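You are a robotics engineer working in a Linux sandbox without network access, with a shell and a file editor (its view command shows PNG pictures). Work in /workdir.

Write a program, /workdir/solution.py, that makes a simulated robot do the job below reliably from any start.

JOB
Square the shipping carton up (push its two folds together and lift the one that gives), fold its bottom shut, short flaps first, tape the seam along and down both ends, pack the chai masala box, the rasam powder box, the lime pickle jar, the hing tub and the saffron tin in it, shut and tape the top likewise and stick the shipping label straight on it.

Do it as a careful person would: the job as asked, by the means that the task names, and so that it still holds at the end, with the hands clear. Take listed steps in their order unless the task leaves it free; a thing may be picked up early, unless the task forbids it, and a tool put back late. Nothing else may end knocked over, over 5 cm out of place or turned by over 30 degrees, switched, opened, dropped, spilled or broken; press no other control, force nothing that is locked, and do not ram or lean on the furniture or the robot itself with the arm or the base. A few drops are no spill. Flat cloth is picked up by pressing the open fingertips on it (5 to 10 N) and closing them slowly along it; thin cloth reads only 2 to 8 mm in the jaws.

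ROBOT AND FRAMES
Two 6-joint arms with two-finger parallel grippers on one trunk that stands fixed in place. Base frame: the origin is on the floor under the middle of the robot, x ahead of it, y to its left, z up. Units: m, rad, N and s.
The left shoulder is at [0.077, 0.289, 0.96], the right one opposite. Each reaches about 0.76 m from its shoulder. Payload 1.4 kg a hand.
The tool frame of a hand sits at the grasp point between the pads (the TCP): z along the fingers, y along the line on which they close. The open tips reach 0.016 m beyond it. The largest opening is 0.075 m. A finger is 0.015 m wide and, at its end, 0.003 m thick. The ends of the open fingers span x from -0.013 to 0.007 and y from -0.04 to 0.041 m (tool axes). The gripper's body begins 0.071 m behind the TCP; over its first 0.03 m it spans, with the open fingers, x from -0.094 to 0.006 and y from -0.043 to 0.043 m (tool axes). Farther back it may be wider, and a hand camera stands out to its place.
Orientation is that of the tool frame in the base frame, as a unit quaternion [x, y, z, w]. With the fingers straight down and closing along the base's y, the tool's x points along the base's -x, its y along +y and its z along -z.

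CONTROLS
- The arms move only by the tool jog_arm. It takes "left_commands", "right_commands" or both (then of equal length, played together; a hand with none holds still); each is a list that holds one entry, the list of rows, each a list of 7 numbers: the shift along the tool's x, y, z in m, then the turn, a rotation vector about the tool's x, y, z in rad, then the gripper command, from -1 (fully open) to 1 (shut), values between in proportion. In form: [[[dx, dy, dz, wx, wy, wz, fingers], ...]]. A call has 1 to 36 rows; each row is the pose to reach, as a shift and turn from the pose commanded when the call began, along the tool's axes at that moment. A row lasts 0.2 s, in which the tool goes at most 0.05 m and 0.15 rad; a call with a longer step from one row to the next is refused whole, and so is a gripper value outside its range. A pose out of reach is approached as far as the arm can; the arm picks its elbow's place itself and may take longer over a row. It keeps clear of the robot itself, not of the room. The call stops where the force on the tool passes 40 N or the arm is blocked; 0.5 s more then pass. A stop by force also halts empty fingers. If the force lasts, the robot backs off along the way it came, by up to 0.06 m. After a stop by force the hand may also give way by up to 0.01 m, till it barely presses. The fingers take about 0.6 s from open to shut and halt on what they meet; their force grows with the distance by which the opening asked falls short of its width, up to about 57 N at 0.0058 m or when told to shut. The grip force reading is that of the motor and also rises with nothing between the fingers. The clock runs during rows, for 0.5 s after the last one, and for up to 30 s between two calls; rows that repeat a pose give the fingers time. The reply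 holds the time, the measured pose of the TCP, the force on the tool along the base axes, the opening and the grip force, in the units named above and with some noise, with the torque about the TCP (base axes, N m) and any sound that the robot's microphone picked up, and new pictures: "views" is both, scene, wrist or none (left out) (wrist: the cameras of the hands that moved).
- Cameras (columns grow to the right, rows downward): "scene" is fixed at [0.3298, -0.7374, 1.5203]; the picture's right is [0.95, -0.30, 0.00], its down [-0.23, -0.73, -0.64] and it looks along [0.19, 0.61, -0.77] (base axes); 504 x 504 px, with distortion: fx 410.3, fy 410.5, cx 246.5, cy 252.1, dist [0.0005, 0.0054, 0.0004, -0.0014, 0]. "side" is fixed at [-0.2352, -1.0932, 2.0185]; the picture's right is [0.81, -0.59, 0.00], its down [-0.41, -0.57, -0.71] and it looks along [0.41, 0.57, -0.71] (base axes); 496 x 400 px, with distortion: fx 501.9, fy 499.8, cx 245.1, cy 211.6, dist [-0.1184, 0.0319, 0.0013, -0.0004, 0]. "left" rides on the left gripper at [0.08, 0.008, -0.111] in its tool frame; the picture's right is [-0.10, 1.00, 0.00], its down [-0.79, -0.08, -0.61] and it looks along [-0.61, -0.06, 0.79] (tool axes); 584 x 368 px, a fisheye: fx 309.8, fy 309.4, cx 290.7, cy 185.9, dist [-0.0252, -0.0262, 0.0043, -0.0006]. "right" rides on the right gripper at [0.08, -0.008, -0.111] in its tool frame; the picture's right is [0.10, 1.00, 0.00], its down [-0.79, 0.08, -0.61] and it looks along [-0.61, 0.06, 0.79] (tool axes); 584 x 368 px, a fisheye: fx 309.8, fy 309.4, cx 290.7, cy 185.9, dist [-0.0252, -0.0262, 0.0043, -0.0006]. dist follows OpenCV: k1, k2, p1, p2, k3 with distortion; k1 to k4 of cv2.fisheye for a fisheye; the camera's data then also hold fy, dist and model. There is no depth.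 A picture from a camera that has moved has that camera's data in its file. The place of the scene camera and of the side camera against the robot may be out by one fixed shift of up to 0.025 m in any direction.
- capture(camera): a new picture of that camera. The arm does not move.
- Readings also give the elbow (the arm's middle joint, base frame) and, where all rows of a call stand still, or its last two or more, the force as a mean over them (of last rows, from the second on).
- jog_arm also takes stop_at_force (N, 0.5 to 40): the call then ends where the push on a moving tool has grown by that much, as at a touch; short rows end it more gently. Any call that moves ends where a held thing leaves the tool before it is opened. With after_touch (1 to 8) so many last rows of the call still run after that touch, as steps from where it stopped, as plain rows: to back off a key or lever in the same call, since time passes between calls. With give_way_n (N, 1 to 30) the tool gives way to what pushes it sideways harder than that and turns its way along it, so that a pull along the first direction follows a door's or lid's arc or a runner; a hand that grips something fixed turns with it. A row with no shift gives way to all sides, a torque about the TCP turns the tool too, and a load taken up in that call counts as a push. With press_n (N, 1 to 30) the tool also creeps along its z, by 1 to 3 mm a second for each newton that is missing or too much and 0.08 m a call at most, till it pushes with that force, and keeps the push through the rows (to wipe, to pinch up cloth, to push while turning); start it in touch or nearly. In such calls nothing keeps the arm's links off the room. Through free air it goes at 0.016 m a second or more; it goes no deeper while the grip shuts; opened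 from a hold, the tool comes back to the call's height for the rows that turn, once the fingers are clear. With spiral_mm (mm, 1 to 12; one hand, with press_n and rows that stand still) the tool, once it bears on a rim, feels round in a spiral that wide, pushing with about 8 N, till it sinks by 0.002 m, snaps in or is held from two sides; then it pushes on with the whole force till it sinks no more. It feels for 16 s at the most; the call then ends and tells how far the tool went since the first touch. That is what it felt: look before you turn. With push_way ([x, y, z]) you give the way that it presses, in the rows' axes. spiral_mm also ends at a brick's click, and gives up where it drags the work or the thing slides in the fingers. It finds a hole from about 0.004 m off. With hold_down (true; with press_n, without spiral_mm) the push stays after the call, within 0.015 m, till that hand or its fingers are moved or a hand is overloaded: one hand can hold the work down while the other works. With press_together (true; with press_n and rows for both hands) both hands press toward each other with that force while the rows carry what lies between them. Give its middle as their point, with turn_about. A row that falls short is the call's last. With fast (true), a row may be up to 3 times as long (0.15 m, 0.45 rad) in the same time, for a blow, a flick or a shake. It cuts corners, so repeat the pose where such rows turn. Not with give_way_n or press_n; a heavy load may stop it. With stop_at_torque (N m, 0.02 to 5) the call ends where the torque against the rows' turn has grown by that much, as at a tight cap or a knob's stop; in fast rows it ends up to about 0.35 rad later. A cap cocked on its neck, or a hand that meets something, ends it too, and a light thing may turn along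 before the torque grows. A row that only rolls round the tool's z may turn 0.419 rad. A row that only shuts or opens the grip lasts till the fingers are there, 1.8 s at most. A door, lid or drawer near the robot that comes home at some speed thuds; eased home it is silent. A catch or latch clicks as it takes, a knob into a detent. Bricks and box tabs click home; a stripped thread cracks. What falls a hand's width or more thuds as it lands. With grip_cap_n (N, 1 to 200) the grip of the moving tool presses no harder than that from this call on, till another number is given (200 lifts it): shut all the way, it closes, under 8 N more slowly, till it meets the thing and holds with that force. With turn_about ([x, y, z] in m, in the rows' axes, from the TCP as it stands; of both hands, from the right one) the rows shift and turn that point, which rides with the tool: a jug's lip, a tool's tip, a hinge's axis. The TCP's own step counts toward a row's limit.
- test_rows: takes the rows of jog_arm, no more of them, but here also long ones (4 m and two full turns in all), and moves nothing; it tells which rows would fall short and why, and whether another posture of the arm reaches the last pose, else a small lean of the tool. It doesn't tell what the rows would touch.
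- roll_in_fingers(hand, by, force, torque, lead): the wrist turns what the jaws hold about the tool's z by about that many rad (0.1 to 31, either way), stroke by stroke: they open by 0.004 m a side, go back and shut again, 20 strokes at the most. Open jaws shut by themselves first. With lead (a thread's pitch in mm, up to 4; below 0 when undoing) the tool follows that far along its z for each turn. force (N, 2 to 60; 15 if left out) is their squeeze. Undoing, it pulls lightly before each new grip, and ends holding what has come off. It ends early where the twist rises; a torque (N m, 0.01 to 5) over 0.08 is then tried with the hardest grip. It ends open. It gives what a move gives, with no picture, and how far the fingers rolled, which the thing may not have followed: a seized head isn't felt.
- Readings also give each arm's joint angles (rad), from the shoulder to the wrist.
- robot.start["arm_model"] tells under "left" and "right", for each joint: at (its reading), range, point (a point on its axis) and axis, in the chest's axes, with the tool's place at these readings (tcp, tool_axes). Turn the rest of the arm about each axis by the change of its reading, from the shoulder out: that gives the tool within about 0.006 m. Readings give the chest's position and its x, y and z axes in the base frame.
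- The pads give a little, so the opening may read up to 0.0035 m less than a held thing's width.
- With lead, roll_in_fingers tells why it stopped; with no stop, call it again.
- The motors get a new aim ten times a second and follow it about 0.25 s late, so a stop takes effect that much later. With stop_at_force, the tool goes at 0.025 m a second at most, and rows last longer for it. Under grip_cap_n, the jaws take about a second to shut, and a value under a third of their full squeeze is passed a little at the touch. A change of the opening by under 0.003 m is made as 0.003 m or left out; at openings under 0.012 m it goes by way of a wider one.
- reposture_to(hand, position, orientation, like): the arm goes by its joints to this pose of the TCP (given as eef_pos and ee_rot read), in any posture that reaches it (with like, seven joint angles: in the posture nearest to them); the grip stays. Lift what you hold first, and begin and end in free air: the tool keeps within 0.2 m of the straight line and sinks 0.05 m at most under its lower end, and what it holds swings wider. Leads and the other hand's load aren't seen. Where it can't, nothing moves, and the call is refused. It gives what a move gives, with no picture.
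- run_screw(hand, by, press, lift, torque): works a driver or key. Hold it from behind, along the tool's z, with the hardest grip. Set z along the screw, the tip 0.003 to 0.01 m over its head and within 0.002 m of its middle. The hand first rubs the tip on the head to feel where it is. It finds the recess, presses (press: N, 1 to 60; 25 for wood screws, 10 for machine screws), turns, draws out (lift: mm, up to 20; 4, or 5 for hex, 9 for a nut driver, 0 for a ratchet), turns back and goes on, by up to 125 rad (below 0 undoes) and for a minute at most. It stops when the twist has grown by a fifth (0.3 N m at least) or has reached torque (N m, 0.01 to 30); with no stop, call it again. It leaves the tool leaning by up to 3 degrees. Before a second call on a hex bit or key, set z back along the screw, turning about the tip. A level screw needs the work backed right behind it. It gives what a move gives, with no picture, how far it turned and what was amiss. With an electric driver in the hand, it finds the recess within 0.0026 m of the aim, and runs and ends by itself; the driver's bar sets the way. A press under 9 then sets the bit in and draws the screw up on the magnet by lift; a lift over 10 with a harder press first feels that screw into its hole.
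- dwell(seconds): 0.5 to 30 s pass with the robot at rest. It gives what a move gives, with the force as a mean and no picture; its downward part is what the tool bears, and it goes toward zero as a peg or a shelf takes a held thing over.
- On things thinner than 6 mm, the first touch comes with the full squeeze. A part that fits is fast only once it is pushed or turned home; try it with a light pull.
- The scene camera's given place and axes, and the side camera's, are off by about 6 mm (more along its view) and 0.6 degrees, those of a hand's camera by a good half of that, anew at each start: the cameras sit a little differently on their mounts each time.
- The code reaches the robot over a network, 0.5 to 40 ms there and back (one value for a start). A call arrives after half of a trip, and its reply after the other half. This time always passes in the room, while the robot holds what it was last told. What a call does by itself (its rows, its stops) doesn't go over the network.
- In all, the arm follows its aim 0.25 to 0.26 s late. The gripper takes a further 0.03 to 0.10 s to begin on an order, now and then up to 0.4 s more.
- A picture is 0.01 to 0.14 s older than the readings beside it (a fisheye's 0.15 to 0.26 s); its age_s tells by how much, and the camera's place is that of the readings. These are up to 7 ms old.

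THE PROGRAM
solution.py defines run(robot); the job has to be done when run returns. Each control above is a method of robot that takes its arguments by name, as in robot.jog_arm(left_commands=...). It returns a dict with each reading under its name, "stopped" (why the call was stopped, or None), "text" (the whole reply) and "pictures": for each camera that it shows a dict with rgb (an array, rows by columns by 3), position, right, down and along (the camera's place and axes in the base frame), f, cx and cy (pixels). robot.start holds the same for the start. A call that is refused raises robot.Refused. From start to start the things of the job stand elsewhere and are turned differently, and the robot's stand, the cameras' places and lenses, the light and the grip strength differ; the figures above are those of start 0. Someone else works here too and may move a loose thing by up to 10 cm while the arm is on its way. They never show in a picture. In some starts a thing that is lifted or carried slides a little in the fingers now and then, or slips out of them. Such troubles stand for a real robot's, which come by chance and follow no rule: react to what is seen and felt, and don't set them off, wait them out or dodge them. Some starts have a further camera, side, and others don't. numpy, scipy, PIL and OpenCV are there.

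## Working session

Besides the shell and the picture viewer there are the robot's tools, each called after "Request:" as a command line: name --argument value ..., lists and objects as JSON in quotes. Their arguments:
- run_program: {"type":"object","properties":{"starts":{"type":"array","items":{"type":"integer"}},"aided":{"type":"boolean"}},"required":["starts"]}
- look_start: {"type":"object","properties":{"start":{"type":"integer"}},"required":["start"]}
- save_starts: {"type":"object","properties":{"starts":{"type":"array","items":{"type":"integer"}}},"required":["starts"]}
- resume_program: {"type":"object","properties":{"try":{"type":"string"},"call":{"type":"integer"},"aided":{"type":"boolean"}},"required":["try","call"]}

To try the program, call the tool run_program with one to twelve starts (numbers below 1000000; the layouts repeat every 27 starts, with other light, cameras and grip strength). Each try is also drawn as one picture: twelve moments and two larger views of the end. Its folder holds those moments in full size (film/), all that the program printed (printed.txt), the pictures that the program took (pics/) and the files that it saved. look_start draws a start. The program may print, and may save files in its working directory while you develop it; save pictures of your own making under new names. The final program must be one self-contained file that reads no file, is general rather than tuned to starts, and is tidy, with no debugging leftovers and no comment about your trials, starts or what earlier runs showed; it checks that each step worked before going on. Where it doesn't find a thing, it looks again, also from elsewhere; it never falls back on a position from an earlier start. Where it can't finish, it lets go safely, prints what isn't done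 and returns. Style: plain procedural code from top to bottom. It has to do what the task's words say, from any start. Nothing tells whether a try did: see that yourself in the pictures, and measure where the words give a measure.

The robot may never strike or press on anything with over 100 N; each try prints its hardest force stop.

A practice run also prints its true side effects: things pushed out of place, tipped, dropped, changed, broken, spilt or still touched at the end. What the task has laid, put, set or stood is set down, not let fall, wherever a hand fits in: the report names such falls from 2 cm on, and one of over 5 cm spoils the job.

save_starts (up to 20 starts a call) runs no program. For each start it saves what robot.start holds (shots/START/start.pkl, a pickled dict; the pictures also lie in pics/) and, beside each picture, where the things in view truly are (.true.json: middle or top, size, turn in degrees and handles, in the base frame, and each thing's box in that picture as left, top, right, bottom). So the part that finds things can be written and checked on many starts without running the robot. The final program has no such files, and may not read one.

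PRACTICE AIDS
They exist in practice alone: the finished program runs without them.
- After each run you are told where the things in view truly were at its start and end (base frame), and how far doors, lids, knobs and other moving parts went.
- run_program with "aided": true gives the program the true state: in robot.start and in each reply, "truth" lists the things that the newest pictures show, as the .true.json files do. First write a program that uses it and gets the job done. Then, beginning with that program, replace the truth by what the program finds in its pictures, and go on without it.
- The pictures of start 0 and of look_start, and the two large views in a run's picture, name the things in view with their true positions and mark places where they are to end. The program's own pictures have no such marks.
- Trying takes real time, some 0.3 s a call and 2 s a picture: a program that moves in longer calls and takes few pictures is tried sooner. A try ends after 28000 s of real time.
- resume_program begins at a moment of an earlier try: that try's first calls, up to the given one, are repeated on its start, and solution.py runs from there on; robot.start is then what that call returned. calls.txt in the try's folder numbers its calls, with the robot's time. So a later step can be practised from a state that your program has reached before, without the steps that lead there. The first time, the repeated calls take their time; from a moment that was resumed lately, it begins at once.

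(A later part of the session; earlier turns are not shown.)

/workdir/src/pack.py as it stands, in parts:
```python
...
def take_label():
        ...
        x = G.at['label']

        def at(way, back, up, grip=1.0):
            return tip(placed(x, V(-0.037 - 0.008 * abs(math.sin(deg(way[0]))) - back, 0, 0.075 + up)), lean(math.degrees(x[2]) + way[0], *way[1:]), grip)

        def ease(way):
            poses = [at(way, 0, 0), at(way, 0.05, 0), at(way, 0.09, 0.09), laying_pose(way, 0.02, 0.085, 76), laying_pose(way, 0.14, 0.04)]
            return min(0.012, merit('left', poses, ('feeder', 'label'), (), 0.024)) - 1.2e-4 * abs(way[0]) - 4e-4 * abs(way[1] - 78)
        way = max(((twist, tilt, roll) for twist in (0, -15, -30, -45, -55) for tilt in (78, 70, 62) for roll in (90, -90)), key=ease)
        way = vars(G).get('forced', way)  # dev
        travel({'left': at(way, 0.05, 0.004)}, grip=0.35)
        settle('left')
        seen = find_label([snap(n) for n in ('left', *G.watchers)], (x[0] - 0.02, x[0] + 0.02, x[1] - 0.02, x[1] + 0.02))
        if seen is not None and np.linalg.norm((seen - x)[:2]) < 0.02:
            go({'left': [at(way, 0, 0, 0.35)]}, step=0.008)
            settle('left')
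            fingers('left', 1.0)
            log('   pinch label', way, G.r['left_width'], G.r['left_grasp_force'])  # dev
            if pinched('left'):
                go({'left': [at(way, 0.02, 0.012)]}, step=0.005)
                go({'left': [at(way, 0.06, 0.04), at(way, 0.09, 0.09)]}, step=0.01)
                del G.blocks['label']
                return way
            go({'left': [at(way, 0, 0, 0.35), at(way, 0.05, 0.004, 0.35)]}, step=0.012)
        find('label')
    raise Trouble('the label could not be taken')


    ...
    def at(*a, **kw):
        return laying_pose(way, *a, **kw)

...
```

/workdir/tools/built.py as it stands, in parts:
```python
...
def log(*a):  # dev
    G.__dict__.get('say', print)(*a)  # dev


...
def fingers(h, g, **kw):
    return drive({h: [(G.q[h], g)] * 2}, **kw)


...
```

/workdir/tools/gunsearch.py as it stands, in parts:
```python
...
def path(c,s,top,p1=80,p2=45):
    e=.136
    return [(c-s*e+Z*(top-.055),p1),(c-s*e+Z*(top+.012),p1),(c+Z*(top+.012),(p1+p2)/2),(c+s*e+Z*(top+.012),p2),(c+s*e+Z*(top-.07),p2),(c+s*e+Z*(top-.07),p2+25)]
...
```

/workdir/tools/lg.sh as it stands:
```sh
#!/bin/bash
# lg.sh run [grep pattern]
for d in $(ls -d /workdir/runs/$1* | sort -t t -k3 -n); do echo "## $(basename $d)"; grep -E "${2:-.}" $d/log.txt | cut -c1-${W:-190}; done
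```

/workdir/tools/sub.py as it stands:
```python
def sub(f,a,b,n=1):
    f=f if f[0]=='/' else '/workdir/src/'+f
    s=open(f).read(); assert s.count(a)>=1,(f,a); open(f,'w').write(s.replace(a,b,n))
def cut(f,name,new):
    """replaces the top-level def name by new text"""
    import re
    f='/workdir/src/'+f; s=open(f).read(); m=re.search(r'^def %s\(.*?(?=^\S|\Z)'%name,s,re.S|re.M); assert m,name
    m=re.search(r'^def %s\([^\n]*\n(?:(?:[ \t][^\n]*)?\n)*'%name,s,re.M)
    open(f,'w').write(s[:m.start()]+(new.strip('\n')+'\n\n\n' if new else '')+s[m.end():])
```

Request:
run_program --starts '[7,9,11,19]' --aided true

```text
start 7: the program ran to its end; ended at 158 s after 98 calls; force stops 1, the hardest at 40 N; side effects: none; picture: runs/102_start7/film.png
truly, at the start (base frame, m): shipping carton middle [0.444, -0.203, 0.742], turned -92.0 degrees; chai masala box middle [0.361, 0.018, 0.777], turned -180.0 degrees; shipping carton inside top [0.399, -0.201, 0.828], turned -92.0 degrees; rasam powder box middle [0.565, 0.204, 0.777], turned -45.0 degrees; lime pickle jar middle [0.416, 0.086, 0.775], turned -152.0 degrees; hing tub middle [0.394, 0.248, 0.771], turned -164.0 degrees; saffron tin middle [0.404, 0.173, 0.758], turned 109.0 degrees; shipping label middle [0.627, 0.043, 0.815], turned -64.0 degrees; shipping carton left bottom flap middle [0.355, -0.165, 0.749], turned to 0.0 degrees (shut 90.0, open 0.0); shipping carton front bottom flap middle [0.35, -0.2, 0.742], turned to 0.0 degrees (shut 90.0, open 0.0); shipping carton left wall middle [0.445, -0.168, 0.749], turned to 2.0 degrees (shut 90.0, open 0.0); shipping carton back bottom flap middle [0.344, -0.369, 0.752], turned to 0.0 degrees (shut 90.0, open 0.0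); shipping carton left top flap middle [0.535, -0.171, 0.749], turned to 0.0 degrees (shut 90.0, open 0.0); shipping carton front top flap middle [0.538, -0.206, 0.742], turned to 0.0 degrees (shut 90.0, open 0.0); shipping carton back wall middle [0.438, -0.373, 0.752], turned to 178.0 degrees (shut 90.0, open 0.0); shipping carton right bottom flap middle [0.347, -0.405, 0.745], turned to -0.0 degrees (shut 90.0, open 0.0)
truly, at the end (base frame, m): shipping carton middle [0.444, -0.203, 0.742], turned -92.0 degrees; chai masala box middle [0.361, 0.018, 0.777], turned -180.0 degrees; shipping carton inside top [0.399, -0.201, 0.828], turned -92.0 degrees; rasam powder box middle [0.565, 0.204, 0.777], turned -45.0 degrees; lime pickle jar middle [0.416, 0.086, 0.775], turned -152.0 degrees; hing tub middle [0.394, 0.248, 0.771], turned -164.0 degrees; saffron tin middle [0.404, 0.173, 0.758], turned 109.0 degrees; shipping label middle [0.642, 0.043, 0.815], turned -67.0 degrees; shipping carton back wall middle [0.438, -0.373, 0.752], turned to 178.0 degrees (shut 90.0, open 0.0); shipping carton left wall middle [0.445, -0.168, 0.749], turned to 2.0 degrees (shut 90.0, open 0.0); shipping carton front top flap middle [0.538, -0.206, 0.742], turned to 0.0 degrees (shut 90.0, open 0.0); shipping carton back top flap middle [0.532, -0.376, 0.752], turned to 0.0 degrees (shut 90.0, open 0.0); label feeder middle [0.651, 0.054, 0.777], turned -63.0 degrees; shipping carton left top flap middle [0.535, -0.171, 0.749], turned to 0.0 degrees (shut 90.0, open 0.0); shipping carton front bottom flap middle [0.35, -0.2, 0.742], turned to 0.0 degrees (shut 90.0, open 0.0); shipping carton back bottom flap middle [0.344, -0.369, 0.752], turned to 0.0 degrees (shut 90.0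, open 0.0)
truly, parts that move: shipping carton left bottom flap turns from 90 (shut) to 0 (open) degrees: 0 at the start, 0 to 0 on the way, 0 at the end; shipping carton front bottom flap turns from 90 (shut) to 0 (open) degrees: 0 at the start, 0 to 0 on the way, 0 at the end; shipping carton left wall turns from 90 (shut) to 0 (open) degrees: 2 at the start, 2 to 2 on the way, 2 at the end; shipping carton back bottom flap turns from 90 (shut) to 0 (open) degrees: 0 at the start, 0 to 0 on the way, 0 at the end; shipping carton left top flap turns from 90 (shut) to 0 (open) degrees: 0 at the start, 0 to 0 on the way, 0 at the end; shipping carton front top flap turns from 90 (shut) to 0 (open) degrees: 0 at the start, 0 to 0 on the way, 0 at the end; shipping carton back wall turns from 90 (shut) to 0 (open) degrees: 178 at the start, 178 to 178 on the way, 178 at the end; shipping carton right bottom flap turns from 90 (shut) to 0 (open) degrees: -0 at the start, -0 to -0 on the way, -0 at the end

start 9: the program ran to its end; ended at 75 s after 43 calls; force stops 0; side effects: order label is still touched; picture: runs/102_start9/film.png
truly, at the start (base frame, m): shipping carton middle [0.444, -0.203, 0.742], turned -81.0 degrees; chai masala box middle [0.415, 0.176, 0.777], turned -118.0 degrees; shipping carton inside top [0.4, -0.21, 0.828], turned -81.0 degrees; rasam powder box middle [0.482, 0.268, 0.777], turned 103.0 degrees; lime pickle jar middle [0.45, 0.008, 0.775], turned -152.0 degrees; hing tub middle [0.437, 0.089, 0.771], turned -23.0 degrees; saffron tin middle [0.366, 0.254, 0.758], turned 80.0 degrees; shipping label middle [0.623, 0.09, 0.815], turned -62.0 degrees; shipping carton left bottom flap middle [0.35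, -0.182, 0.749], turned to 0.0 degrees (shut 90.0, open 0.0); shipping carton front bottom flap middle [0.351, -0.217, 0.742], turned to 0.0 degrees (shut 90.0, open 0.0); shipping carton left wall middle [0.439, -0.168, 0.749], turned to 2.0 degrees (shut 90.0, open 0.0); shipping carton back bottom flap middle [0.377, -0.385, 0.752], turned to 0.0 degrees (shut 90.0, open 0.0); shipping carton left top flap middle [0.528, -0.155, 0.749], turned to 0.0 degrees (shut 90.0, open 0.0); shipping carton front top flap middle [0.537, -0.189, 0.742], turned to 0.0 degrees (shut 90.0, open 0.0); shipping carton back wall middle [0.47, -0.371, 0.752], turned to 178.0 degrees (shut 90.0, open 0.0); shipping carton right bottom flap middle [0.386, -0.419, 0.745], turned to -0.0 degrees (shut 90.0, open 0.0)
truly, at the end (base frame, m): shipping carton middle [0.444, -0.203, 0.742], turned -81.0 degrees; chai masala box middle [0.415, 0.176, 0.777], turned -118.0 degrees; shipping carton inside top [0.4, -0.21, 0.828], turned -81.0 degrees; rasam powder box middle [0.482, 0.268, 0.777], turned 103.0 degrees; lime pickle jar middle [0.45, 0.008, 0.775], turned -152.0 degrees; hing tub middle [0.437, 0.089, 0.771], turned -23.0 degrees; saffron tin middle [0.366, 0.254, 0.758], turned 80.0 degrees; shipping label middle [0.455, -0.083, 0.925], turned -139.0 degrees; shipping carton left wall middle [0.439, -0.168, 0.749], turned to 2.0 degrees (shut 90.0, open 0.0); shipping carton left top flap middle [0.528, -0.155, 0.749], turned to 0.0 degrees (shut 90.0, open 0.0); shipping carton left bottom flap middle [0.35, -0.182, 0.749], turned to 0.0 degrees (shut 90.0, open 0.0); shipping carton front top flap middle [0.537, -0.189, 0.742], turned to 0.0 degrees (shut 90.0, open 0.0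); shipping carton front bottom flap middle [0.351, -0.217, 0.742], turned to 0.0 degrees (shut 90.0, open 0.0); shipping carton back wall middle [0.47, -0.371, 0.752], turned to 178.0 degrees (shut 90.0, open 0.0); label feeder middle [0.646, 0.102, 0.777], turned -62.0 degrees; shipping carton back top flap middle [0.562, -0.357, 0.752], turned to 0.0 degrees (shut 90.0, open 0.0)
truly, parts that move: shipping carton left bottom flap turns from 90 (shut) to 0 (open) degrees: 0 at the start, 0 to 0 on the way, 0 at the end; shipping carton front bottom flap turns from 90 (shut) to 0 (open) degrees: 0 at the start, 0 to 0 on the way, 0 at the end; shipping carton left wall turns from 90 (shut) to 0 (open) degrees: 2 at the start, 2 to 2 on the way, 2 at the end; shipping carton back bottom flap turns from 90 (shut) to 0 (open) degrees: 0 at the start, 0 to 0 on the way, 0 at the end; shipping carton left top flap turns from 90 (shut) to 0 (open) degrees: 0 at the start, 0 to 0 on the way, 0 at the end; shipping carton front top flap turns from 90 (shut) to 0 (open) degrees: 0 at the start, 0 to 0 on the way, 0 at the end; shipping carton back wall turns from 90 (shut) to 0 (open) degrees: 178 at the start, 178 to 178 on the way, 178 at the end; shipping carton right bottom flap turns from 90 (shut) to 0 (open) degrees: -0 at the start, -0 to -0 on the way, -0 at the end

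start 11: the program ran to its end; ended at 175 s after 105 calls; force stops 1, the hardest at 40 N; side effects: none; picture: runs/102_start11/film.png
truly, at the start (base frame, m): chai masala box middle [0.296, 0.034, 0.777], turned -31.0 degrees; shipping carton inside top [0.41, -0.16, 0.828], turned -103.0 degrees; rasam powder box middle [0.467, 0.039, 0.777], turned 90.0 degrees; lime pickle jar middle [0.434, 0.175, 0.775], turned 84.0 degrees; hing tub middle [0.31, 0.129, 0.771], turned -20.0 degrees; saffron tin middle [0.629, 0.196, 0.758], turned 125.0 degrees; shipping label middle [0.568, 0.049, 0.815], turned -69.0 degrees; shipping carton left bottom flap middle [0.374, -0.116, 0.749], turned to 0.0 degrees (shut 90.0, open 0.0); shipping carton front bottom flap middle [0.362, -0.149, 0.742], turned to 0.0 degrees (shut 90.0, open 0.0); shipping carton left wall middle [0.462, -0.136, 0.749], turned to 2.0 degrees (shut 90.0, open 0.0); shipping carton back bottom flap middle [0.324, -0.314, 0.752], turned to 0.0 degrees (shut 90.0, open 0.0); shipping carton right bottom flap middle [0.32, -0.35, 0.745], turned to -0.0 degrees (shut 90.0, open 0.0); shipping carton back wall middle [0.416, -0.336, 0.752], turned to 178.0 degrees (shut 90.0, open 0.0); shipping carton left top flap middle [0.549, -0.156, 0.749], turned to 0.0 degrees (shut 90.0, open 0.0); shipping carton front top flap middle [0.545, -0.191, 0.742], turned to 0.0 degrees (shut 90.0, open 0.0); shipping carton right wall middle [0.408, -0.37, 0.745], turned to 2.0 degrees (shut 90.0, open 0.0)
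truly, at the end (base frame, m): shipping carton middle [0.454, -0.17, 0.742], turned -103.0 degrees; chai masala box middle [0.296, 0.034, 0.777], turned -31.0 degrees; shipping carton inside top [0.41, -0.16, 0.828], turned -103.0 degrees; rasam powder box middle [0.427, 0.005, 0.777], turned 99.0 degrees; lime pickle jar middle [0.433, 0.178, 0.775], turned 83.0 degrees; hing tub middle [0.31, 0.129, 0.771], turned -20.0 degrees; saffron tin middle [0.629, 0.196, 0.758], turned 125.0 degrees; shipping label middle [0.569, 0.049, 0.815], turned -69.0 degrees; label feeder middle [0.593, 0.058, 0.777], turned -69.0 degrees; shipping carton back wall middle [0.416, -0.336, 0.752], turned to 178.0 degrees (shut 90.0, open 0.0); shipping carton back top flap middle [0.507, -0.357, 0.752], turned to 0.0 degrees (shut 90.0, open 0.0); shipping carton right wall middle [0.408, -0.37, 0.745], turned to 2.0 degrees (shut 90.0, open 0.0); shipping carton front top flap middle [0.545, -0.191, 0.742], turned to 0.0 degrees (shut 90.0, open 0.0); shipping carton right top flap middle [0.495, -0.39, 0.745], turned to -0.0 degrees (shut 90.0, open 0.0); shipping carton left wall middle [0.462, -0.136, 0.749], turned to 2.0 degrees (shut 90.0, open 0.0); shipping carton back bottom flap middle [0.324, -0.314, 0.752], turned to 0.0 degrees (shut 90.0, open 0.0)
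truly, parts that move: shipping carton left bottom flap turns from 90 (shut) to 0 (open) degrees: 0 at the start, 0 to 0 on the way, 0 at the end; shipping carton front bottom flap turns from 90 (shut) to 0 (open) degrees: 0 at the start, 0 to 0 on the way, 0 at the end; shipping carton left wall turns from 90 (shut) to 0 (open) degrees: 2 at the start, 2 to 2 on the way, 2 at the end; shipping carton back bottom flap turns from 90 (shut) to 0 (open) degrees: 0 at the start, 0 to 0 on the way, 0 at the end; shipping carton right bottom flap turns from 90 (shut) to 0 (open) degrees: -0 at the start, -0 to -0 on the way, -0 at the end; shipping carton back wall turns from 90 (shut) to 0 (open) degrees: 178 at the start, 178 to 178 on the way, 178 at the end; shipping carton left top flap turns from 90 (shut) to 0 (open) degrees: 0 at the start, 0 to 0 on the way, 0 at the end; shipping carton front top flap turns from 90 (shut) to 0 (open) degrees: 0 at the start, 0 to 0 on the way, 0 at the end

start 19: the program ran to its end; ended at 77 s after 46 calls; force stops 0; side effects: order label is still touched; order label does not stay where it was left; picture: runs/102_start19/film.png
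truly, at the start (base frame, m): shipping carton middle [0.486, -0.123, 0.742], turned -85.0 degrees; chai masala box middle [0.449, 0.144, 0.777], turned -50.0 degrees; shipping carton inside top [0.441, -0.127, 0.828], turned -85.0 degrees; rasam powder box middle [0.452, 0.269, 0.777], turned -67.0 degrees; lime pickle jar middle [0.431, 0.054, 0.775], turned -34.0 degrees; hing tub middle [0.599, 0.079, 0.771], turned 1.0 degrees; saffron tin middle [0.548, 0.234, 0.758], turned 18.0 degrees; shipping label middle [0.702, 0.078, 0.815], turned -54.0 degrees; shipping carton left bottom flap middle [0.393, -0.096, 0.749], turned to 0.0 degrees (shut 90.0, open 0.0); shipping carton front bottom flap middle [0.392, -0.131, 0.742], turned to 0.0 degrees (shut 90.0, open 0.0); shipping carton back bottom flap middle [0.407, -0.3, 0.752], turned to 0.0 degrees (shut 90.0, open 0.0); shipping carton left wall middle [0.483, -0.088, 0.749], turned to 2.0 degrees (shut 90.0, open 0.0); shipping carton right bottom flap middle [0.414, -0.335, 0.745], turned to -0.0 degrees (shut 90.0, open 0.0); shipping carton back wall middle [0.5, -0.292, 0.752], turned to 178.0 degrees (shut 90.0, open 0.0); shipping carton right wall middle [0.503, -0.327, 0.745], turned to 2.0 degrees (shut 90.0, open 0.0); shipping carton left top flap middle [0.572, -0.08, 0.749], turned to 0.0 degrees (shut 90.0, open 0.0)
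truly, at the end (base frame, m): shipping carton middle [0.486, -0.123, 0.742], turned -85.0 degrees; chai masala box middle [0.449, 0.144, 0.777], turned -50.0 degrees; shipping carton inside top [0.441, -0.127, 0.828], turned -85.0 degrees; rasam powder box middle [0.452, 0.269, 0.777], turned -67.0 degrees; lime pickle jar middle [0.431, 0.054, 0.775], turned -34.0 degrees; hing tub middle [0.599, 0.079, 0.771], turned 1.0 degrees; saffron tin middle [0.548, 0.234, 0.758], turned 18.0 degrees; shipping label middle [0.445, -0.072, 0.928], turned -141.0 degrees; shipping carton left bottom flap middle [0.393, -0.096, 0.749], turned to 0.0 degrees (shut 90.0, open 0.0); shipping carton left wall middle [0.483, -0.088, 0.749], turned to 2.0 degrees (shut 90.0, open 0.0); shipping carton front bottom flap middle [0.392, -0.131, 0.742], turned to 0.0 degrees (shut 90.0, open 0.0); shipping carton left top flap middle [0.572, -0.08, 0.749], turned to 0.0 degrees (shut 90.0, open 0.0); shipping carton front top flap middle [0.579, -0.115, 0.742], turned to 0.0 degrees (shut 90.0, open 0.0); shipping carton back wall middle [0.5, -0.292, 0.752], turned to 178.0 degrees (shut 90.0, open 0.0); shipping carton back bottom flap middle [0.407, -0.3, 0.752], turned to 0.0 degrees (shut 90.0, open 0.0); shipping carton right wall middle [0.503, -0.327, 0.745], turned to 2.0 degrees (shut 90.0, open 0.0)
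truly, parts that move: shipping carton left bottom flap turns from 90 (shut) to 0 (open) degrees: 0 at the start, 0 to 0 on the way, 0 at the end; shipping carton front bottom flap turns from 90 (shut) to 0 (open) degrees: 0 at the start, 0 to 0 on the way, 0 at the end; shipping carton back bottom flap turns from 90 (shut) to 0 (open) degrees: 0 at the start, 0 to 0 on the way, 0 at the end; shipping carton left wall turns from 90 (shut) to 0 (open) degrees: 2 at the start, 2 to 2 on the way, 2 at the end; shipping carton right bottom flap turns from 90 (shut) to 0 (open) degrees: -0 at the start, -0 to -0 on the way, -0 at the end; shipping carton back wall turns from 90 (shut) to 0 (open) degrees: 178 at the start, 178 to 178 on the way, 178 at the end; shipping carton right wall turns from 90 (shut) to 0 (open) degrees: 2 at the start, 2 to 2 on the way, 2 at the end; shipping carton left top flap turns from 90 (shut) to 0 (open) degrees: 0 at the start, 0 to 0 on the way, 0 at the end
```

```bash
cd /workdir; tools/lg.sh 102_ 'label|near|>>|TROUB|eased|route' | cut -c1-170; ls runs/102_start7/pics | grep png | tr '\n' ' '
```

```text
## 102_start7
[27 52s]    found label [0.6293 0.0425 0.4579] 0.85 0.74
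[27 52s]      err label [ 2. -4.] 0 tilt 0
[27 52s] near hing tub
[27 52s] near saffron tin
[27 52s] near lime pickle jar
[27 52s] near chai masala box
[27 52s] near rasam powder box
[33 63s]    found label [0.6272 0.0419 0.4685] 0.81 0.51
[37 68s]    pinch label (-55, 62, -90) 0 38.4
[46 83s]    found label [0.6296 0.0426 0.4609] 0.81 0.72
[50 89s]    found label [0.6319 0.041  0.5004] 0.77 0.51
[54 94s]    pinch label (-55, 62, -90) 0 39.6
[63 109s]    found label [0.6295 0.0425 0.4601] 0.82 0.7
[69 117s]    found label [0.6242 0.0464 0.368 ] 0.82 0.56
[72 122s]    >> stopped in row 2 (left hand): the force on the tool passed its limit at 40 N (the readings are from after the stop); the commanded [-4.1, 3.2, 3.7] [-0.8,
[75 124s]    pinch label (-55, 62, -90) 0 39.5
[84 139s]    found label [0.6447 0.0412 0.404 ] 0.82 0.71
[90 147s]    found label [0.6203 0.0412 0.3378] 0.79 0.48
[98 158s]    found label [0.6427 0.0424 0.4138] 0.81 0.68
[98 158s] TROUBLE the label could not be taken
## 102_start9
[27 54s]    found label [0.6211 0.0957 0.5032] 0.83 0.67
[27 54s]      err label [ 1. -4.] 1 tilt 0
[27 54s] near hing tub
[27 54s] near saffron tin
[27 54s] near lime pickle jar
[27 54s] near chai masala box
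[32 63s]    found label [0.6257 0.0982 0.4988] 0.72 0.58
[34 67s]    pinch label (-45, 70, -90) 0.0004 54.1
[39 71s] off (-45, 70, -90) label from tip [ 39.   8. -22.] turn -1.5 tilt 31 [0.853, 0.918] 0.0004
[43 75s] over (-45, 70, -90) label from tip [ 37.   4. -18.] turn -0.7 tilt 27 [0.897, 0.953] 0.0004
## 102_start11
[27 53s]    found label [0.5709 0.0473 0.3617] 0.82 0.73
[27 53s]      err label [ 2. -4.] 0 tilt 0
[27 53s] near hing tub
[27 53s] near lime pickle jar
[27 53s] near chai masala box
[27 53s] near rasam powder box
[33 64s]    found label [0.5635 0.0452 0.3359] 0.86 0.69
[37 69s]    pinch label (-55, 70, -90) 0 39.3
[46 85s]    found label [0.5702 0.0472 0.359 ] 0.82 0.73
[52 94s]    found label [0.5651 0.0456 0.3628] 0.84 0.67
[56 99s]    pinch label (-55, 70, -90) 0 39.4
[65 115s]    found label [0.5706 0.047  0.3587] 0.82 0.73
[71 123s]    found label [0.5618 0.0469 0.3652] 0.83 0.64
[75 128s]    pinch label (-55, 70, -90) 0 39.5
[84 144s]    found label [0.571  0.0469 0.3526] 0.82 0.73
[90 152s]    found label [0.5632 0.0448 0.3611] 0.89 0.72
[94 157s]    >> stopped in row 1 (left hand): the force on the tool passed its limit at 40 N (the readings are from after the stop); the commanded [-2.7, 2.1, 1.5] [0.2, 
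[96 159s]    pinch label (-55, 70, -90) 0 39.2
[105 174s]    found label [0.5711 0.0467 0.3658] 0.83 0.74
[105 174s] TROUBLE the label could not be taken
## 102_start19
[27 53s]    found label [0.7053 0.0728 0.6352] 0.84 0.64
[27 53s]      err label [ 1. -2.] 0 tilt 0
[27 53s] near hing tub
[27 53s] near lime pickle jar
[27 53s] near chai masala box
[27 53s] near rasam powder box
[33 64s]    found label [0.697  0.0674 0.6207] 0.85 0.5
[37 69s]    pinch label (-45, 62, -90) 0.0003 53
[42 73s] off (-45, 62, -90) label from tip [ 32.   6. -22.] turn -4.4 tilt 38 [0.846, 0.926] 0.0003
[46 77s] over (-45, 62, -90) label from tip [ 34.  -3. -17.] turn -3 tilt 27 [0.901, 0.955] 0.0003
000_left.png 000_right.png 000_scene.png 000_side.png 001_scene.png 004_left.png 004_right.png 005_left.png 005_right.png 007_left.png 007_right.png 009_left.png 009_right.png 010_left.png 010_right.png 012_left.png 012_right.png 013_left.png 013_right.png 015_left.png 015_right.png 016_left.png 016_right.png 019_scene.png 020_scene.png 021_side.png 023_left.png 024_right.png 027_left.png 028_right.png 030_left.png 031_right.png 032_scene.png 033_side.png 038_left.png 039_scene.png 040_side.png 049_left.png 051_left.png 054_left.png 055_scene.png 056_side.png 059_left.png 060_scene.png 061_side.png 070_left.png 072_left.png 075_left.png 076_scene.png 077_side.png 082_left.png 083_scene.png 084_side.png 095_left.png 097_left.png 099_left.png 100_scene.png 101_side.png 106_left.png 107_scene.png 108_side.png 110_left.png 112_left.png 115_left.png 116_scene.png 117_side.png 
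```

```bash
cd /workdir; python3 - <<'E'
import sys; sys.path.insert(0,'tools')
from sub import *
sub('pack.py','''(0, -15, -30, -45, -55)''','''(0, -15, -30, -45)''')
sub('pack.py','''        way = vars(G).get('forced', way)  # dev
''','')
sub('pack.py','''(), 0.024)) - 1.2e-4''','''(), 0.036)) - 1.2e-4''')
sub('pack.py','''at(way, 0.05, 0.004)}, grip=0.35)''','''at(way, 0.05, 0.004)}, grip=0.0)''')
sub('pack.py','''[at(way, 0, 0, 0.35)]}''','''[at(way, 0, 0, 0.0)]}''')
sub('pack.py','''[at(way, 0, 0, 0.35), at(way, 0.05, 0.004, 0.35)]''','''[at(way, 0, 0, 0.0), at(way, 0.05, 0.004, 0.0)]''')
sub('pack.py','''            fingers('left', 1.0)
            log('   pinch label''','''            fingers('left', 0.5)
            fingers('left', 1.0)
            log('   pinch label''')
E
python3 tools/build.py "last=10"; V= python3 tools/dry.py 7 11 19 2>&1 | grep -E "^[0-9]|label|TROUB" | cut -c1-330; rm -rf bak/src_103; cp -r src bak/src_103
```

```text
7 [ 0.42 -0.3 ] [ 0.428 -0.115] 718s | 8:roll_top/r mast2 | eased 3:fold_short/r=5
         pinch label (-45, 62, -90) 0.003 58
11 [ 0.47 -0.32] [ 0.428 -0.115] 733s | 8:roll_top/r mast2 | eased 3:fold_short/r=5
         pinch label (-45, 62, -90) 0.003 58
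19 [ 0.445 -0.22 ] [ 0.428 -0.115] 729s | 8:roll_top/r mast2 | eased 3:fold_short/r=5
         pinch label (-45, 62, -90) 0.003 58
```

Request:
run_program --starts '[7,11,19,23]' --aided true

```text
start 7: the program ran to its end; ended at 1099 s after 642 calls; force stops 0; side effects: none; picture: runs/103_start7/film.png
truly, at the start (base frame, m): shipping carton middle [0.444, -0.203, 0.742], turned -92.0 degrees; chai masala box middle [0.361, 0.018, 0.777], turned -180.0 degrees; shipping carton inside top [0.399, -0.201, 0.828], turned -92.0 degrees; rasam powder box middle [0.565, 0.204, 0.777], turned -45.0 degrees; lime pickle jar middle [0.416, 0.086, 0.775], turned -152.0 degrees; hing tub middle [0.394, 0.248, 0.771], turned -164.0 degrees; saffron tin middle [0.404, 0.173, 0.758], turned 109.0 degrees; shipping label middle [0.627, 0.043, 0.815], turned -64.0 degrees; shipping carton left bottom flap middle [0.355, -0.165, 0.749], turned to 0.0 degrees (shut 90.0, open 0.0); shipping carton front bottom flap middle [0.35, -0.2, 0.742], turned to 0.0 degrees (shut 90.0, open 0.0); shipping carton left wall middle [0.445, -0.168, 0.749], turned to 2.0 degrees (shut 90.0, open 0.0); shipping carton back bottom flap middle [0.344, -0.369, 0.752], turned to 0.0 degrees (shut 90.0, open 0.0); shipping carton left top flap middle [0.535, -0.171, 0.749], turned to 0.0 degrees (shut 90.0, open 0.0); shipping carton front top flap middle [0.538, -0.206, 0.742], turned to 0.0 degrees (shut 90.0, open 0.0); shipping carton back wall middle [0.438, -0.373, 0.752], turned to 178.0 degrees (shut 90.0, open 0.0); shipping carton right bottom flap middle [0.347, -0.405, 0.745], turned to -0.0 degrees (shut 90.0, open 0.0)
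truly, at the end (base frame, m): shipping carton middle [0.481, -0.066, 0.792], turned -51.0 degrees; shipping label middle [0.445, -0.101, 0.845], turned -140.0 degrees; shipping carton left top flap middle [0.366, -0.061, 0.839], turned to 89.9 degrees (shut 90.0, open 0.0); shipping carton left wall middle [0.338, -0.028, 0.792], turned to 88.2 degrees (shut 90.0, open 0.0); shipping carton back top flap middle [0.383, -0.152, 0.843], turned to 90.0 degrees (shut 90.0, open 0.0); shipping carton back wall middle [0.35, -0.18, 0.792], turned to 91.8 degrees (shut 90.0, open 0.0); shipping carton right top flap middle [0.464, -0.184, 0.839], turned to 89.9 degrees (shut 90.0, open 0.0); shipping carton front top flap middle [0.447, -0.093, 0.843], turned to 90.1 degrees (shut 90.0, open 0.0); shipping carton right wall middle [0.493, -0.217, 0.792], turned to 88.2 degrees (shut 90.0, open 0.0)
truly, parts that move: shipping carton left bottom flap turns from 90 (shut) to 0 (open) degrees: 0 at the start, 0 to 95 on the way, 89.7 at the end; shipping carton front bottom flap turns from 90 (shut) to 0 (open) degrees: 0 at the start, -1.5 to 90.3 on the way, 90 at the end; shipping carton left wall turns from 90 (shut) to 0 (open) degrees: 2 at the start, 2 to 112.7 on the way, 88.2 at the end; shipping carton back bottom flap turns from 90 (shut) to 0 (open) degrees: 0 at the start, -25.9 to 90.3 on the way, 90 at the end; shipping carton left top flap turns from 90 (shut) to 0 (open) degrees: 0 at the start, -0.6 to 95.2 on the way, 89.9 at the end; shipping carton front top flap turns from 90 (shut) to 0 (open) degrees: 0 at the start, -0.5 to 90.3 on the way, 90.1 at the end; shipping carton back wall turns from 90 (shut) to 0 (open) degrees: 178 at the start, 45 to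 178 on the way, 91.8 at the end; shipping carton right bottom flap turns from 90 (shut) to 0 (open) degrees: -0 at the start, -0.1 to 100.8 on the way, 89.7 at the end

start 11: the program ran to its end; ended at 1054 s after 602 calls; force stops 0; side effects: none; picture: runs/103_start11/film.png
truly, at the start (base frame, m): chai masala box middle [0.296, 0.034, 0.777], turned -31.0 degrees; shipping carton inside top [0.41, -0.16, 0.828], turned -103.0 degrees; rasam powder box middle [0.467, 0.039, 0.777], turned 90.0 degrees; lime pickle jar middle [0.434, 0.175, 0.775], turned 84.0 degrees; hing tub middle [0.31, 0.129, 0.771], turned -20.0 degrees; saffron tin middle [0.629, 0.196, 0.758], turned 125.0 degrees; shipping label middle [0.568, 0.049, 0.815], turned -69.0 degrees; shipping carton left bottom flap middle [0.374, -0.116, 0.749], turned to 0.0 degrees (shut 90.0, open 0.0); shipping carton front bottom flap middle [0.362, -0.149, 0.742], turned to 0.0 degrees (shut 90.0, open 0.0); shipping carton left wall middle [0.462, -0.136, 0.749], turned to 2.0 degrees (shut 90.0, open 0.0); shipping carton back bottom flap middle [0.324, -0.314, 0.752], turned to 0.0 degrees (shut 90.0, open 0.0); shipping carton right bottom flap middle [0.32, -0.35, 0.745], turned to -0.0 degrees (shut 90.0, open 0.0); shipping carton back wall middle [0.416, -0.336, 0.752], turned to 178.0 degrees (shut 90.0, open 0.0); shipping carton left top flap middle [0.549, -0.156, 0.749], turned to 0.0 degrees (shut 90.0, open 0.0); shipping carton front top flap middle [0.545, -0.191, 0.742], turned to 0.0 degrees (shut 90.0, open 0.0); shipping carton right wall middle [0.408, -0.37, 0.745], turned to 2.0 degrees (shut 90.0, open 0.0)
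truly, at the end (base frame, m): shipping carton middle [0.477, -0.075, 0.792], turned -53.0 degrees; shipping label middle [0.439, -0.103, 0.845], turned -144.0 degrees; shipping carton left top flap middle [0.361, -0.065, 0.839], turned to 89.8 degrees (shut 90.0, open 0.0); shipping carton back top flap middle [0.375, -0.155, 0.843], turned to 89.9 degrees (shut 90.0, open 0.0); shipping carton back wall middle [0.34, -0.182, 0.792], turned to 90.8 degrees (shut 90.0, open 0.0); shipping carton left wall middle [0.335, -0.031, 0.792], turned to 89.2 degrees (shut 90.0, open 0.0); shipping carton right top flap middle [0.456, -0.191, 0.839], turned to 89.8 degrees (shut 90.0, open 0.0); shipping carton front top flap middle [0.443, -0.101, 0.843], turned to 90.1 degrees (shut 90.0, open 0.0); shipping carton right wall middle [0.483, -0.225, 0.792], turned to 89.2 degrees (shut 90.0, open 0.0); shipping carton back bottom flap middle [0.375, -0.155, 0.742], turned to 90.0 degrees (shut 90.0, open 0.0); label feeder middle [0.592, 0.058, 0.777], turned -69.0 degrees; red tape gun middle [0.501, -0.558, 0.769], turned 38.0 degrees
truly, parts that move: shipping carton left bottom flap turns from 90 (shut) to 0 (open) degrees: 0 at the start, 0 to 95.7 on the way, 89.7 at the end; shipping carton front bottom flap turns from 90 (shut) to 0 (open) degrees: 0 at the start, -1.5 to 90 on the way, 90 at the end; shipping carton left wall turns from 90 (shut) to 0 (open) degrees: 2 at the start, 2 to 101.6 on the way, 89.2 at the end; shipping carton back bottom flap turns from 90 (shut) to 0 (open) degrees: 0 at the start, -23.1 to 90.3 on the way, 90 at the end; shipping carton right bottom flap turns from 90 (shut) to 0 (open) degrees: -0 at the start, -0.3 to 100.9 on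 the way, 89.7 at the end; shipping carton back wall turns from 90 (shut) to 0 (open) degrees: 178 at the start, 45 to 178 on the way, 90.8 at the end; shipping carton left top flap turns from 90 (shut) to 0 (open) degrees: 0 at the start, -1.5 to 95 on the way, 89.8 at the end; shipping carton front top flap turns from 90 (shut) to 0 (open) degrees: 0 at the start, -0.9 to 90.3 on the way, 90.1 at the end

start 19: the program ran to its end; ended at 1045 s after 614 calls; force stops 0; side effects: none; picture: runs/103_start19/film.png
truly, at the start (base frame, m): shipping carton middle [0.486, -0.123, 0.742], turned -85.0 degrees; chai masala box middle [0.449, 0.144, 0.777], turned -50.0 degrees; shipping carton inside top [0.441, -0.127, 0.828], turned -85.0 degrees; rasam powder box middle [0.452, 0.269, 0.777], turned -67.0 degrees; lime pickle jar middle [0.431, 0.054, 0.775], turned -34.0 degrees; hing tub middle [0.599, 0.079, 0.771], turned 1.0 degrees; saffron tin middle [0.548, 0.234, 0.758], turned 18.0 degrees; shipping label middle [0.702, 0.078, 0.815], turned -54.0 degrees; shipping carton left bottom flap middle [0.393, -0.096, 0.749], turned to 0.0 degrees (shut 90.0, open 0.0); shipping carton front bottom flap middle [0.392, -0.131, 0.742], turned to 0.0 degrees (shut 90.0, open 0.0); shipping carton back bottom flap middle [0.407, -0.3, 0.752], turned to 0.0 degrees (shut 90.0, open 0.0); shipping carton left wall middle [0.483, -0.088, 0.749], turned to 2.0 degrees (shut 90.0, open 0.0); shipping carton right bottom flap middle [0.414, -0.335, 0.745], turned to -0.0 degrees (shut 90.0, open 0.0); shipping carton back wall middle [0.5, -0.292, 0.752], turned to 178.0 degrees (shut 90.0, open 0.0); shipping carton right wall middle [0.503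, -0.327, 0.745], turned to 2.0 degrees (shut 90.0, open 0.0); shipping carton left top flap middle [0.572, -0.08, 0.749], turned to 0.0 degrees (shut 90.0, open 0.0)
truly, at the end (base frame, m): shipping carton middle [0.482, -0.068, 0.792], turned -45.0 degrees; shipping label middle [0.45, -0.101, 0.845], turned -139.0 degrees; shipping carton left top flap middle [0.365, -0.073, 0.839], turned to 89.9 degrees (shut 90.0, open 0.0); shipping carton back top flap middle [0.389, -0.159, 0.843], turned to 90.0 degrees (shut 90.0, open 0.0); shipping carton back wall middle [0.358, -0.19, 0.792], turned to 90.0 degrees (shut 90.0, open 0.0); shipping carton left wall middle [0.335, -0.042, 0.792], turned to 90.0 degrees (shut 90.0, open 0.0); shipping carton right top flap middle [0.475, -0.185, 0.839], turned to 89.9 degrees (shut 90.0, open 0.0); shipping carton front top flap middle [0.451, -0.098, 0.843], turned to 90.1 degrees (shut 90.0, open 0.0); shipping carton back bottom flap middle [0.389, -0.159, 0.742], turned to 90.0 degrees (shut 90.0, open 0.0); shipping carton right wall middle [0.505, -0.216, 0.792], turned to 90.0 degrees (shut 90.0, open 0.0)
truly, parts that move: shipping carton left bottom flap turns from 90 (shut) to 0 (open) degrees: 0 at the start, 0 to 95.6 on the way, 89.7 at the end; shipping carton front bottom flap turns from 90 (shut) to 0 (open) degrees: 0 at the start, -1.5 to 90.3 on the way, 90 at the end; shipping carton back bottom flap turns from 90 (shut) to 0 (open) degrees: 0 at the start, -25.6 to 90.3 on the way, 90 at the end; shipping carton left wall turns from 90 (shut) to 0 (open) degrees: 2 at the start, 2 to 104.8 on the way, 90 at the end; shipping carton right bottom flap turns from 90 (shut) to 0 (open) degrees: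 -0 at the start, -0 to 99.2 on the way, 89.7 at the end; shipping carton back wall turns from 90 (shut) to 0 (open) degrees: 178 at the start, 45 to 178 on the way, 90 at the end; shipping carton right wall turns from 90 (shut) to 0 (open) degrees: 2 at the start, 2 to 135 on the way, 90 at the end; shipping carton left top flap turns from 90 (shut) to 0 (open) degrees: 0 at the start, -0.4 to 96.3 on the way, 89.9 at the end

start 23: the program ran to its end; ended at 1067 s after 635 calls; force stops 0; side effects: none; picture: runs/103_start23/film.png
truly, at the start (base frame, m): chai masala box middle [0.455, 0.249, 0.777], turned 171.0 degrees; shipping carton inside top [0.529, -0.135, 0.828], turned -122.0 degrees; rasam powder box middle [0.427, 0.149, 0.777], turned -118.0 degrees; lime pickle jar middle [0.427, 0.05, 0.775], turned 170.0 degrees; hing tub middle [0.514, 0.136, 0.771], turned -154.0 degrees; saffron tin middle [0.357, -0.069, 0.758], turned 57.0 degrees; shipping label middle [0.627, 0.053, 0.815], turned -91.0 degrees; shipping carton back bottom flap middle [0.397, -0.252, 0.752], turned to 0.0 degrees (shut 90.0, open 0.0); shipping carton right bottom flap middle [0.381, -0.284, 0.745], turned to -0.0 degrees (shut 90.0, open 0.0); shipping carton front bottom flap middle [0.487, -0.108, 0.742], turned to 0.0 degrees (shut 90.0, open 0.0); shipping carton left bottom flap middle [0.509, -0.081, 0.749], turned to 0.0 degrees (shut 90.0, open 0.0); shipping carton back wall middle [0.476, -0.302, 0.752], turned to 178.0 degrees (shut 90.0, open 0.0); shipping carton right wall middle [0.457, -0.332, 0.745], turned to 2.0 degrees (shut 90.0, open 0.0); shipping carton left wall middle [0.585, -0.129, 0.749], turned to 2.0 degrees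 (shut 90.0, open 0.0); label feeder middle [0.653, 0.052, 0.777], turned -91.0 degrees
truly, at the end (base frame, m): shipping carton middle [0.482, -0.077, 0.792], turned -52.0 degrees; shipping label middle [0.448, -0.106, 0.845], turned -144.0 degrees; shipping carton left top flap middle [0.365, -0.069, 0.839], turned to 89.9 degrees (shut 90.0, open 0.0); shipping carton back top flap middle [0.38, -0.158, 0.843], turned to 90.0 degrees (shut 90.0, open 0.0); shipping carton left wall middle [0.339, -0.035, 0.792], turned to 90.0 degrees (shut 90.0, open 0.0); shipping carton back wall middle [0.346, -0.184, 0.792], turned to 90.0 degrees (shut 90.0, open 0.0); shipping carton right top flap middle [0.463, -0.192, 0.839], turned to 89.9 degrees (shut 90.0, open 0.0); shipping carton front top flap middle [0.449, -0.104, 0.843], turned to 90.2 degrees (shut 90.0, open 0.0); shipping carton back bottom flap middle [0.38, -0.158, 0.742], turned to 90.0 degrees (shut 90.0, open 0.0); shipping carton right wall middle [0.49, -0.226, 0.792], turned to 90.0 degrees (shut 90.0, open 0.0); red tape gun middle [0.48, -0.564, 0.769], turned 3.0 degrees
truly, parts that move: shipping carton back bottom flap turns from 90 (shut) to 0 (open) degrees: 0 at the start, -23.9 to 90.3 on the way, 90 at the end; shipping carton right bottom flap turns from 90 (shut) to 0 (open) degrees: -0 at the start, -0.4 to 98.5 on the way, 89.7 at the end; shipping carton front bottom flap turns from 90 (shut) to 0 (open) degrees: 0 at the start, -1.4 to 90.3 on the way, 90 at the end; shipping carton left bottom flap turns from 90 (shut) to 0 (open) degrees: 0 at the start, -0.2 to 95.1 on the way, 89.7 at the end; shipping carton back wall turns from 90 (shut) to 0 (open) degrees: 178 at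 the start, 45 to 178 on the way, 90 at the end; shipping carton right wall turns from 90 (shut) to 0 (open) degrees: 2 at the start, 2 to 90.5 on the way, 90 at the end; shipping carton left wall turns from 90 (shut) to 0 (open) degrees: 2 at the start, 2 to 135 on the way, 90 at the end; shipping carton back top flap turns from 90 (shut) to 0 (open) degrees: 0 at the start, -0.2 to 90.3 on the way, 90 at the end
```

```bash
cd /workdir; W=150 tools/lg.sh 103_ 'TROUBLE|CRASH|stopped|thud|leant|route|lookout|laid|gone| put |label (seen|vuz)|pinch label|   60 |reach|heard.*snap.*rip|lying|slot' | grep -v "held thing left.*\[10[0-9]"
```

```text
## 103_start7
[14 38s]    slots 93.38014
[60 98s]    put chai masala box 0.033 [ 1. -0. -0.]
[98 158s]    60 0.357
[110 178s]    lying [ 0.422 -0.229] [ -3. -11.] 1.00/0.96 err [-4.  1.] | leftW=77 [0.424, -0.214, 0.742] yaw -93 tilt 0
[113 186s]    >> stopped in row 6 (right hand): the held thing left the tool; the commanded pose is now the measured one [0.4, -0.5, 0.0] [0.4, 2.3, 0
[274 486s]    laid True -+++++++++++++++++++++++++++++++++++++- +++++++++++++++++++++++++
[314 574s]    slot saffron tin 0.002 -89 [  0.01  -75.     49.      0.046]
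[327 591s]    slot saffron tin 0.002 -89 [  0.01  -75.     49.      0.046]
[344 616s]    put saffron tin 0.0447 [ 1. -2.  3.]
[349 620s]    slot hing tub 0.003 -99 [  0.025 -15.     49.      0.04 ]
[365 647s]    put hing tub 0.0391 [-1. -2.  1.]
[370 651s]    slot lime pickle jar 0.003 -75 [  0.024 -90.     30.      0.052]
[389 679s]    put lime pickle jar 0.051 [ 1. -2.  6.]
[394 684s]    slot chai masala box 0.003 -95 [ 0.025  0.    18.     0.034]
[410 708s]    put chai masala box 0.033 [ 7. -3. 30.]
[412 711s]    put chai masala box 0.033 [ 3. -2. 18.]
[414 715s]    put chai masala box 0.033 [ 5. -5. 29.]
[416 718s]    put chai masala box 0.033 [-2. -0.  0.]
[421 722s]    slot rasam powder box -0 -101 [  0.024 -46.986  18.      0.034]
[438 747s]    put rasam powder box 0.0332 [  6. -41.  64.]
[440 750s]    put rasam powder box 0.0334 [  7. -42.  57.]
[442 753s]    put rasam powder box 0.033 [  6. -28.  24.]
[446 759s]    put rasam powder box 0.033 [3. 0. 7.]
[561 968s]    >> heard: snap, rip
[568 980s]    laid True +++++++++++++++++++++++++++++++++++++++ +++++++++++++++++++++++++
[598 1028s]    pinch label (-45, 62, -90) 0.0002 50.9
[623 1069s]    label seen [37. -3.] 0.5 0.9841 0.7512
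[623 1069s]      label vuz [36. -2. 53.] turn 1 tilt 0
## 103_start11
[14 38s]    slots 91.648476
[57 95s]    put chai masala box 0.0332 [1. 1. 0.]
[74 114s]    put rasam powder box 0.0546 [-0. -0.  2.]
[104 167s]    60 0.356
[116 187s]    lying [ 0.453 -0.259] [ -3. -13.] 0.99/0.99 err [0. 1.] | leftW=76 [0.453, -0.243, 0.742] yaw -94 tilt 0
[119 194s]    >> stopped in row 6 (right hand): the held thing left the tool; the commanded pose is now the measured one [-1.1, -0.5, 0.2] [-0.3, -0.4
[254 451s]    laid True -++++ ++++++++++++++++++++++++++++++++- +++++++++++++++++++++++++
[296 542s]    slot saffron tin 0.002 -89 [  0.017 -45.     49.      0.046]
[313 567s]    put saffron tin 0.0443 [ 2. -0. -1.]
[318 572s]    slot hing tub 0.003 -98 [  0.02 -60.    49.     0.04]
[333 599s]    put hing tub 0.0389 [-0. -2.  1.]
[338 603s]    slot lime pickle jar 0.001 -73 [ 0.024  0.    34.     0.052]
[356 631s]    put lime pickle jar 0.0512 [0. 2. 0.]
[361 636s]    slot chai masala box 0.003 -88 [ 0.025  0.    18.     0.034]
[376 660s]    put chai masala box 0.033 [ 3. -0. 15.]
[378 664s]    put chai masala box 0.033 [ 2. -3. 12.]
[383 668s]    slot rasam powder box 0.005 -94 [   0.023 -278.52    13.       0.034]
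[401 701s]    put rasam powder box 0.0332 [-1.  1. -1.]
[523 920s]    >> heard: snap, rip
[531 934s]    laid True ++    +++++++++++++++++++++++++++++++++    ++++++++++++++++++++++
[558 977s]    pinch label (-45, 62, -90) 0.0002 51.3
[582 1018s]    label seen [39.  1.] -1.2 0.9938 0.7726
[582 1018s]      label vuz [39.  2. 53.] turn -1 tilt 0
## 103_start19
[14 38s]    slots 123.4843
[63 100s]    put lime pickle jar 0.0512 [0. 0. 4.]
[101 146s]    put hing tub 0.039 [ 3. -2.  5.]
[111 168s]    60 0.358
[123 188s]    lying [ 0.46  -0.143] [  1. -12.] 0.99/0.96 err [-3.  2.] | leftW=76 [0.461, -0.122, 0.742] yaw -89 tilt 0
[142 233s]    lookout [-0.  0.  7.] [ 2. -0.  0.]
[150 251s]    lookout [-0.  0.  8.] [-3.  1. -1.]
[262 454s]    laid True -+++++++++++++++++++++++++++++++++++++- +++++++++++++++++++++++++
[305 548s]    slot saffron tin 0.002 -88 [ 0.012 75.    49.     0.046]
[322 579s]    put saffron tin 0.0448 [ 2. -2.  3.]
[327 583s]    slot hing tub 0.003 -98 [  0.024 -75.     49.      0.04 ]
[346 612s]    put hing tub 0.039 [2. 0. 3.]
[351 617s]    slot lime pickle jar 0.001 -73 [ 0.025  0.    34.     0.052]
[368 646s]    put lime pickle jar 0.0515 [-0. -1. -2.]
[373 650s]    slot chai masala box 0.003 -87 [  0.024 308.347  18.      0.034]
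[387 671s]    put chai masala box 0.033 [ 5. -0. 14.]
[391 677s]    put chai masala box 0.033 [ 0.  3. -2.]
[396 681s]    slot rasam powder box 0.005 -93 [  0.02  -68.192  13.      0.034]
[413 705s]    put rasam powder box 0.033 [1. 1. 1.]
[536 924s]    laid True +++++++++++++++++++++++++++++++++++++++ +++++++++++++++++++++++++
[569 972s]    pinch label (-30, 62, 90) 0.0019 53
[596 1017s]    label seen [42. -3.] -3.6 0.9887 0.7831
[596 1017s]      label vuz [41. -1. 53.] turn -4 tilt 0
## 103_start23
[14 38s]    slots 106.15377
[61 98s]    put saffron tin 0.0449 [2. 1. 2.]
[82 123s]    put lime pickle jar 0.0515 [-1. -0.  2.]
[89 130s]    gone hing tub -1512 1932
[117 178s]    60 0.355
[129 198s]    lying [ 0.423 -0.265] [ -1. -14.] 0.99/0.98 err [-1.  3.] | leftW=76 [0.431, -0.245, 0.742] yaw -91 tilt 0
[270 463s]    laid True         ++++++++++++++++++++++++++++++-    ++++++++++++++++++++++
[313 554s]    slot saffron tin 0.002 -88 [  0.005 -45.     49.      0.046]
[326 570s]    slot saffron tin 0.002 -88 [ 0.009 75.    49.     0.046]
[346 606s]    put saffron tin 0.045 [-2. -1.  1.]
[351 610s]    slot hing tub 0.003 -98 [  0.024 -60.     49.      0.04 ]
[367 637s]    put hing tub 0.0389 [ 2. -3.  1.]
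[372 641s]    slot lime pickle jar 0.003 -72 [  0.024 -30.     26.      0.052]
[391 671s]    put lime pickle jar 0.0514 [-3.  2. -3.]
[396 676s]    slot chai masala box 0.006 -87 [ 0.025 -7.138 13.     0.034]
[415 704s]    put chai masala box 0.0331 [ 2. -1. -1.]
[420 708s]    slot rasam powder box 0.006 -77 [ 0.023 63.733  8.     0.034]
[438 738s]    put rasam powder box 0.0331 [-0.  1.  1.]
[560 952s]    laid True         +++++++++++++++++++++++++++++++    ++++++++++++++++++++++
[591 998s]    pinch label (-45, 78, -90) 0.0003 57.7
[617 1039s]    label seen [43. -3.] -1.2 0.9887 0.7744
[617 1039s]      label vuz [41. -1. 53.] turn -2 tilt 0
```

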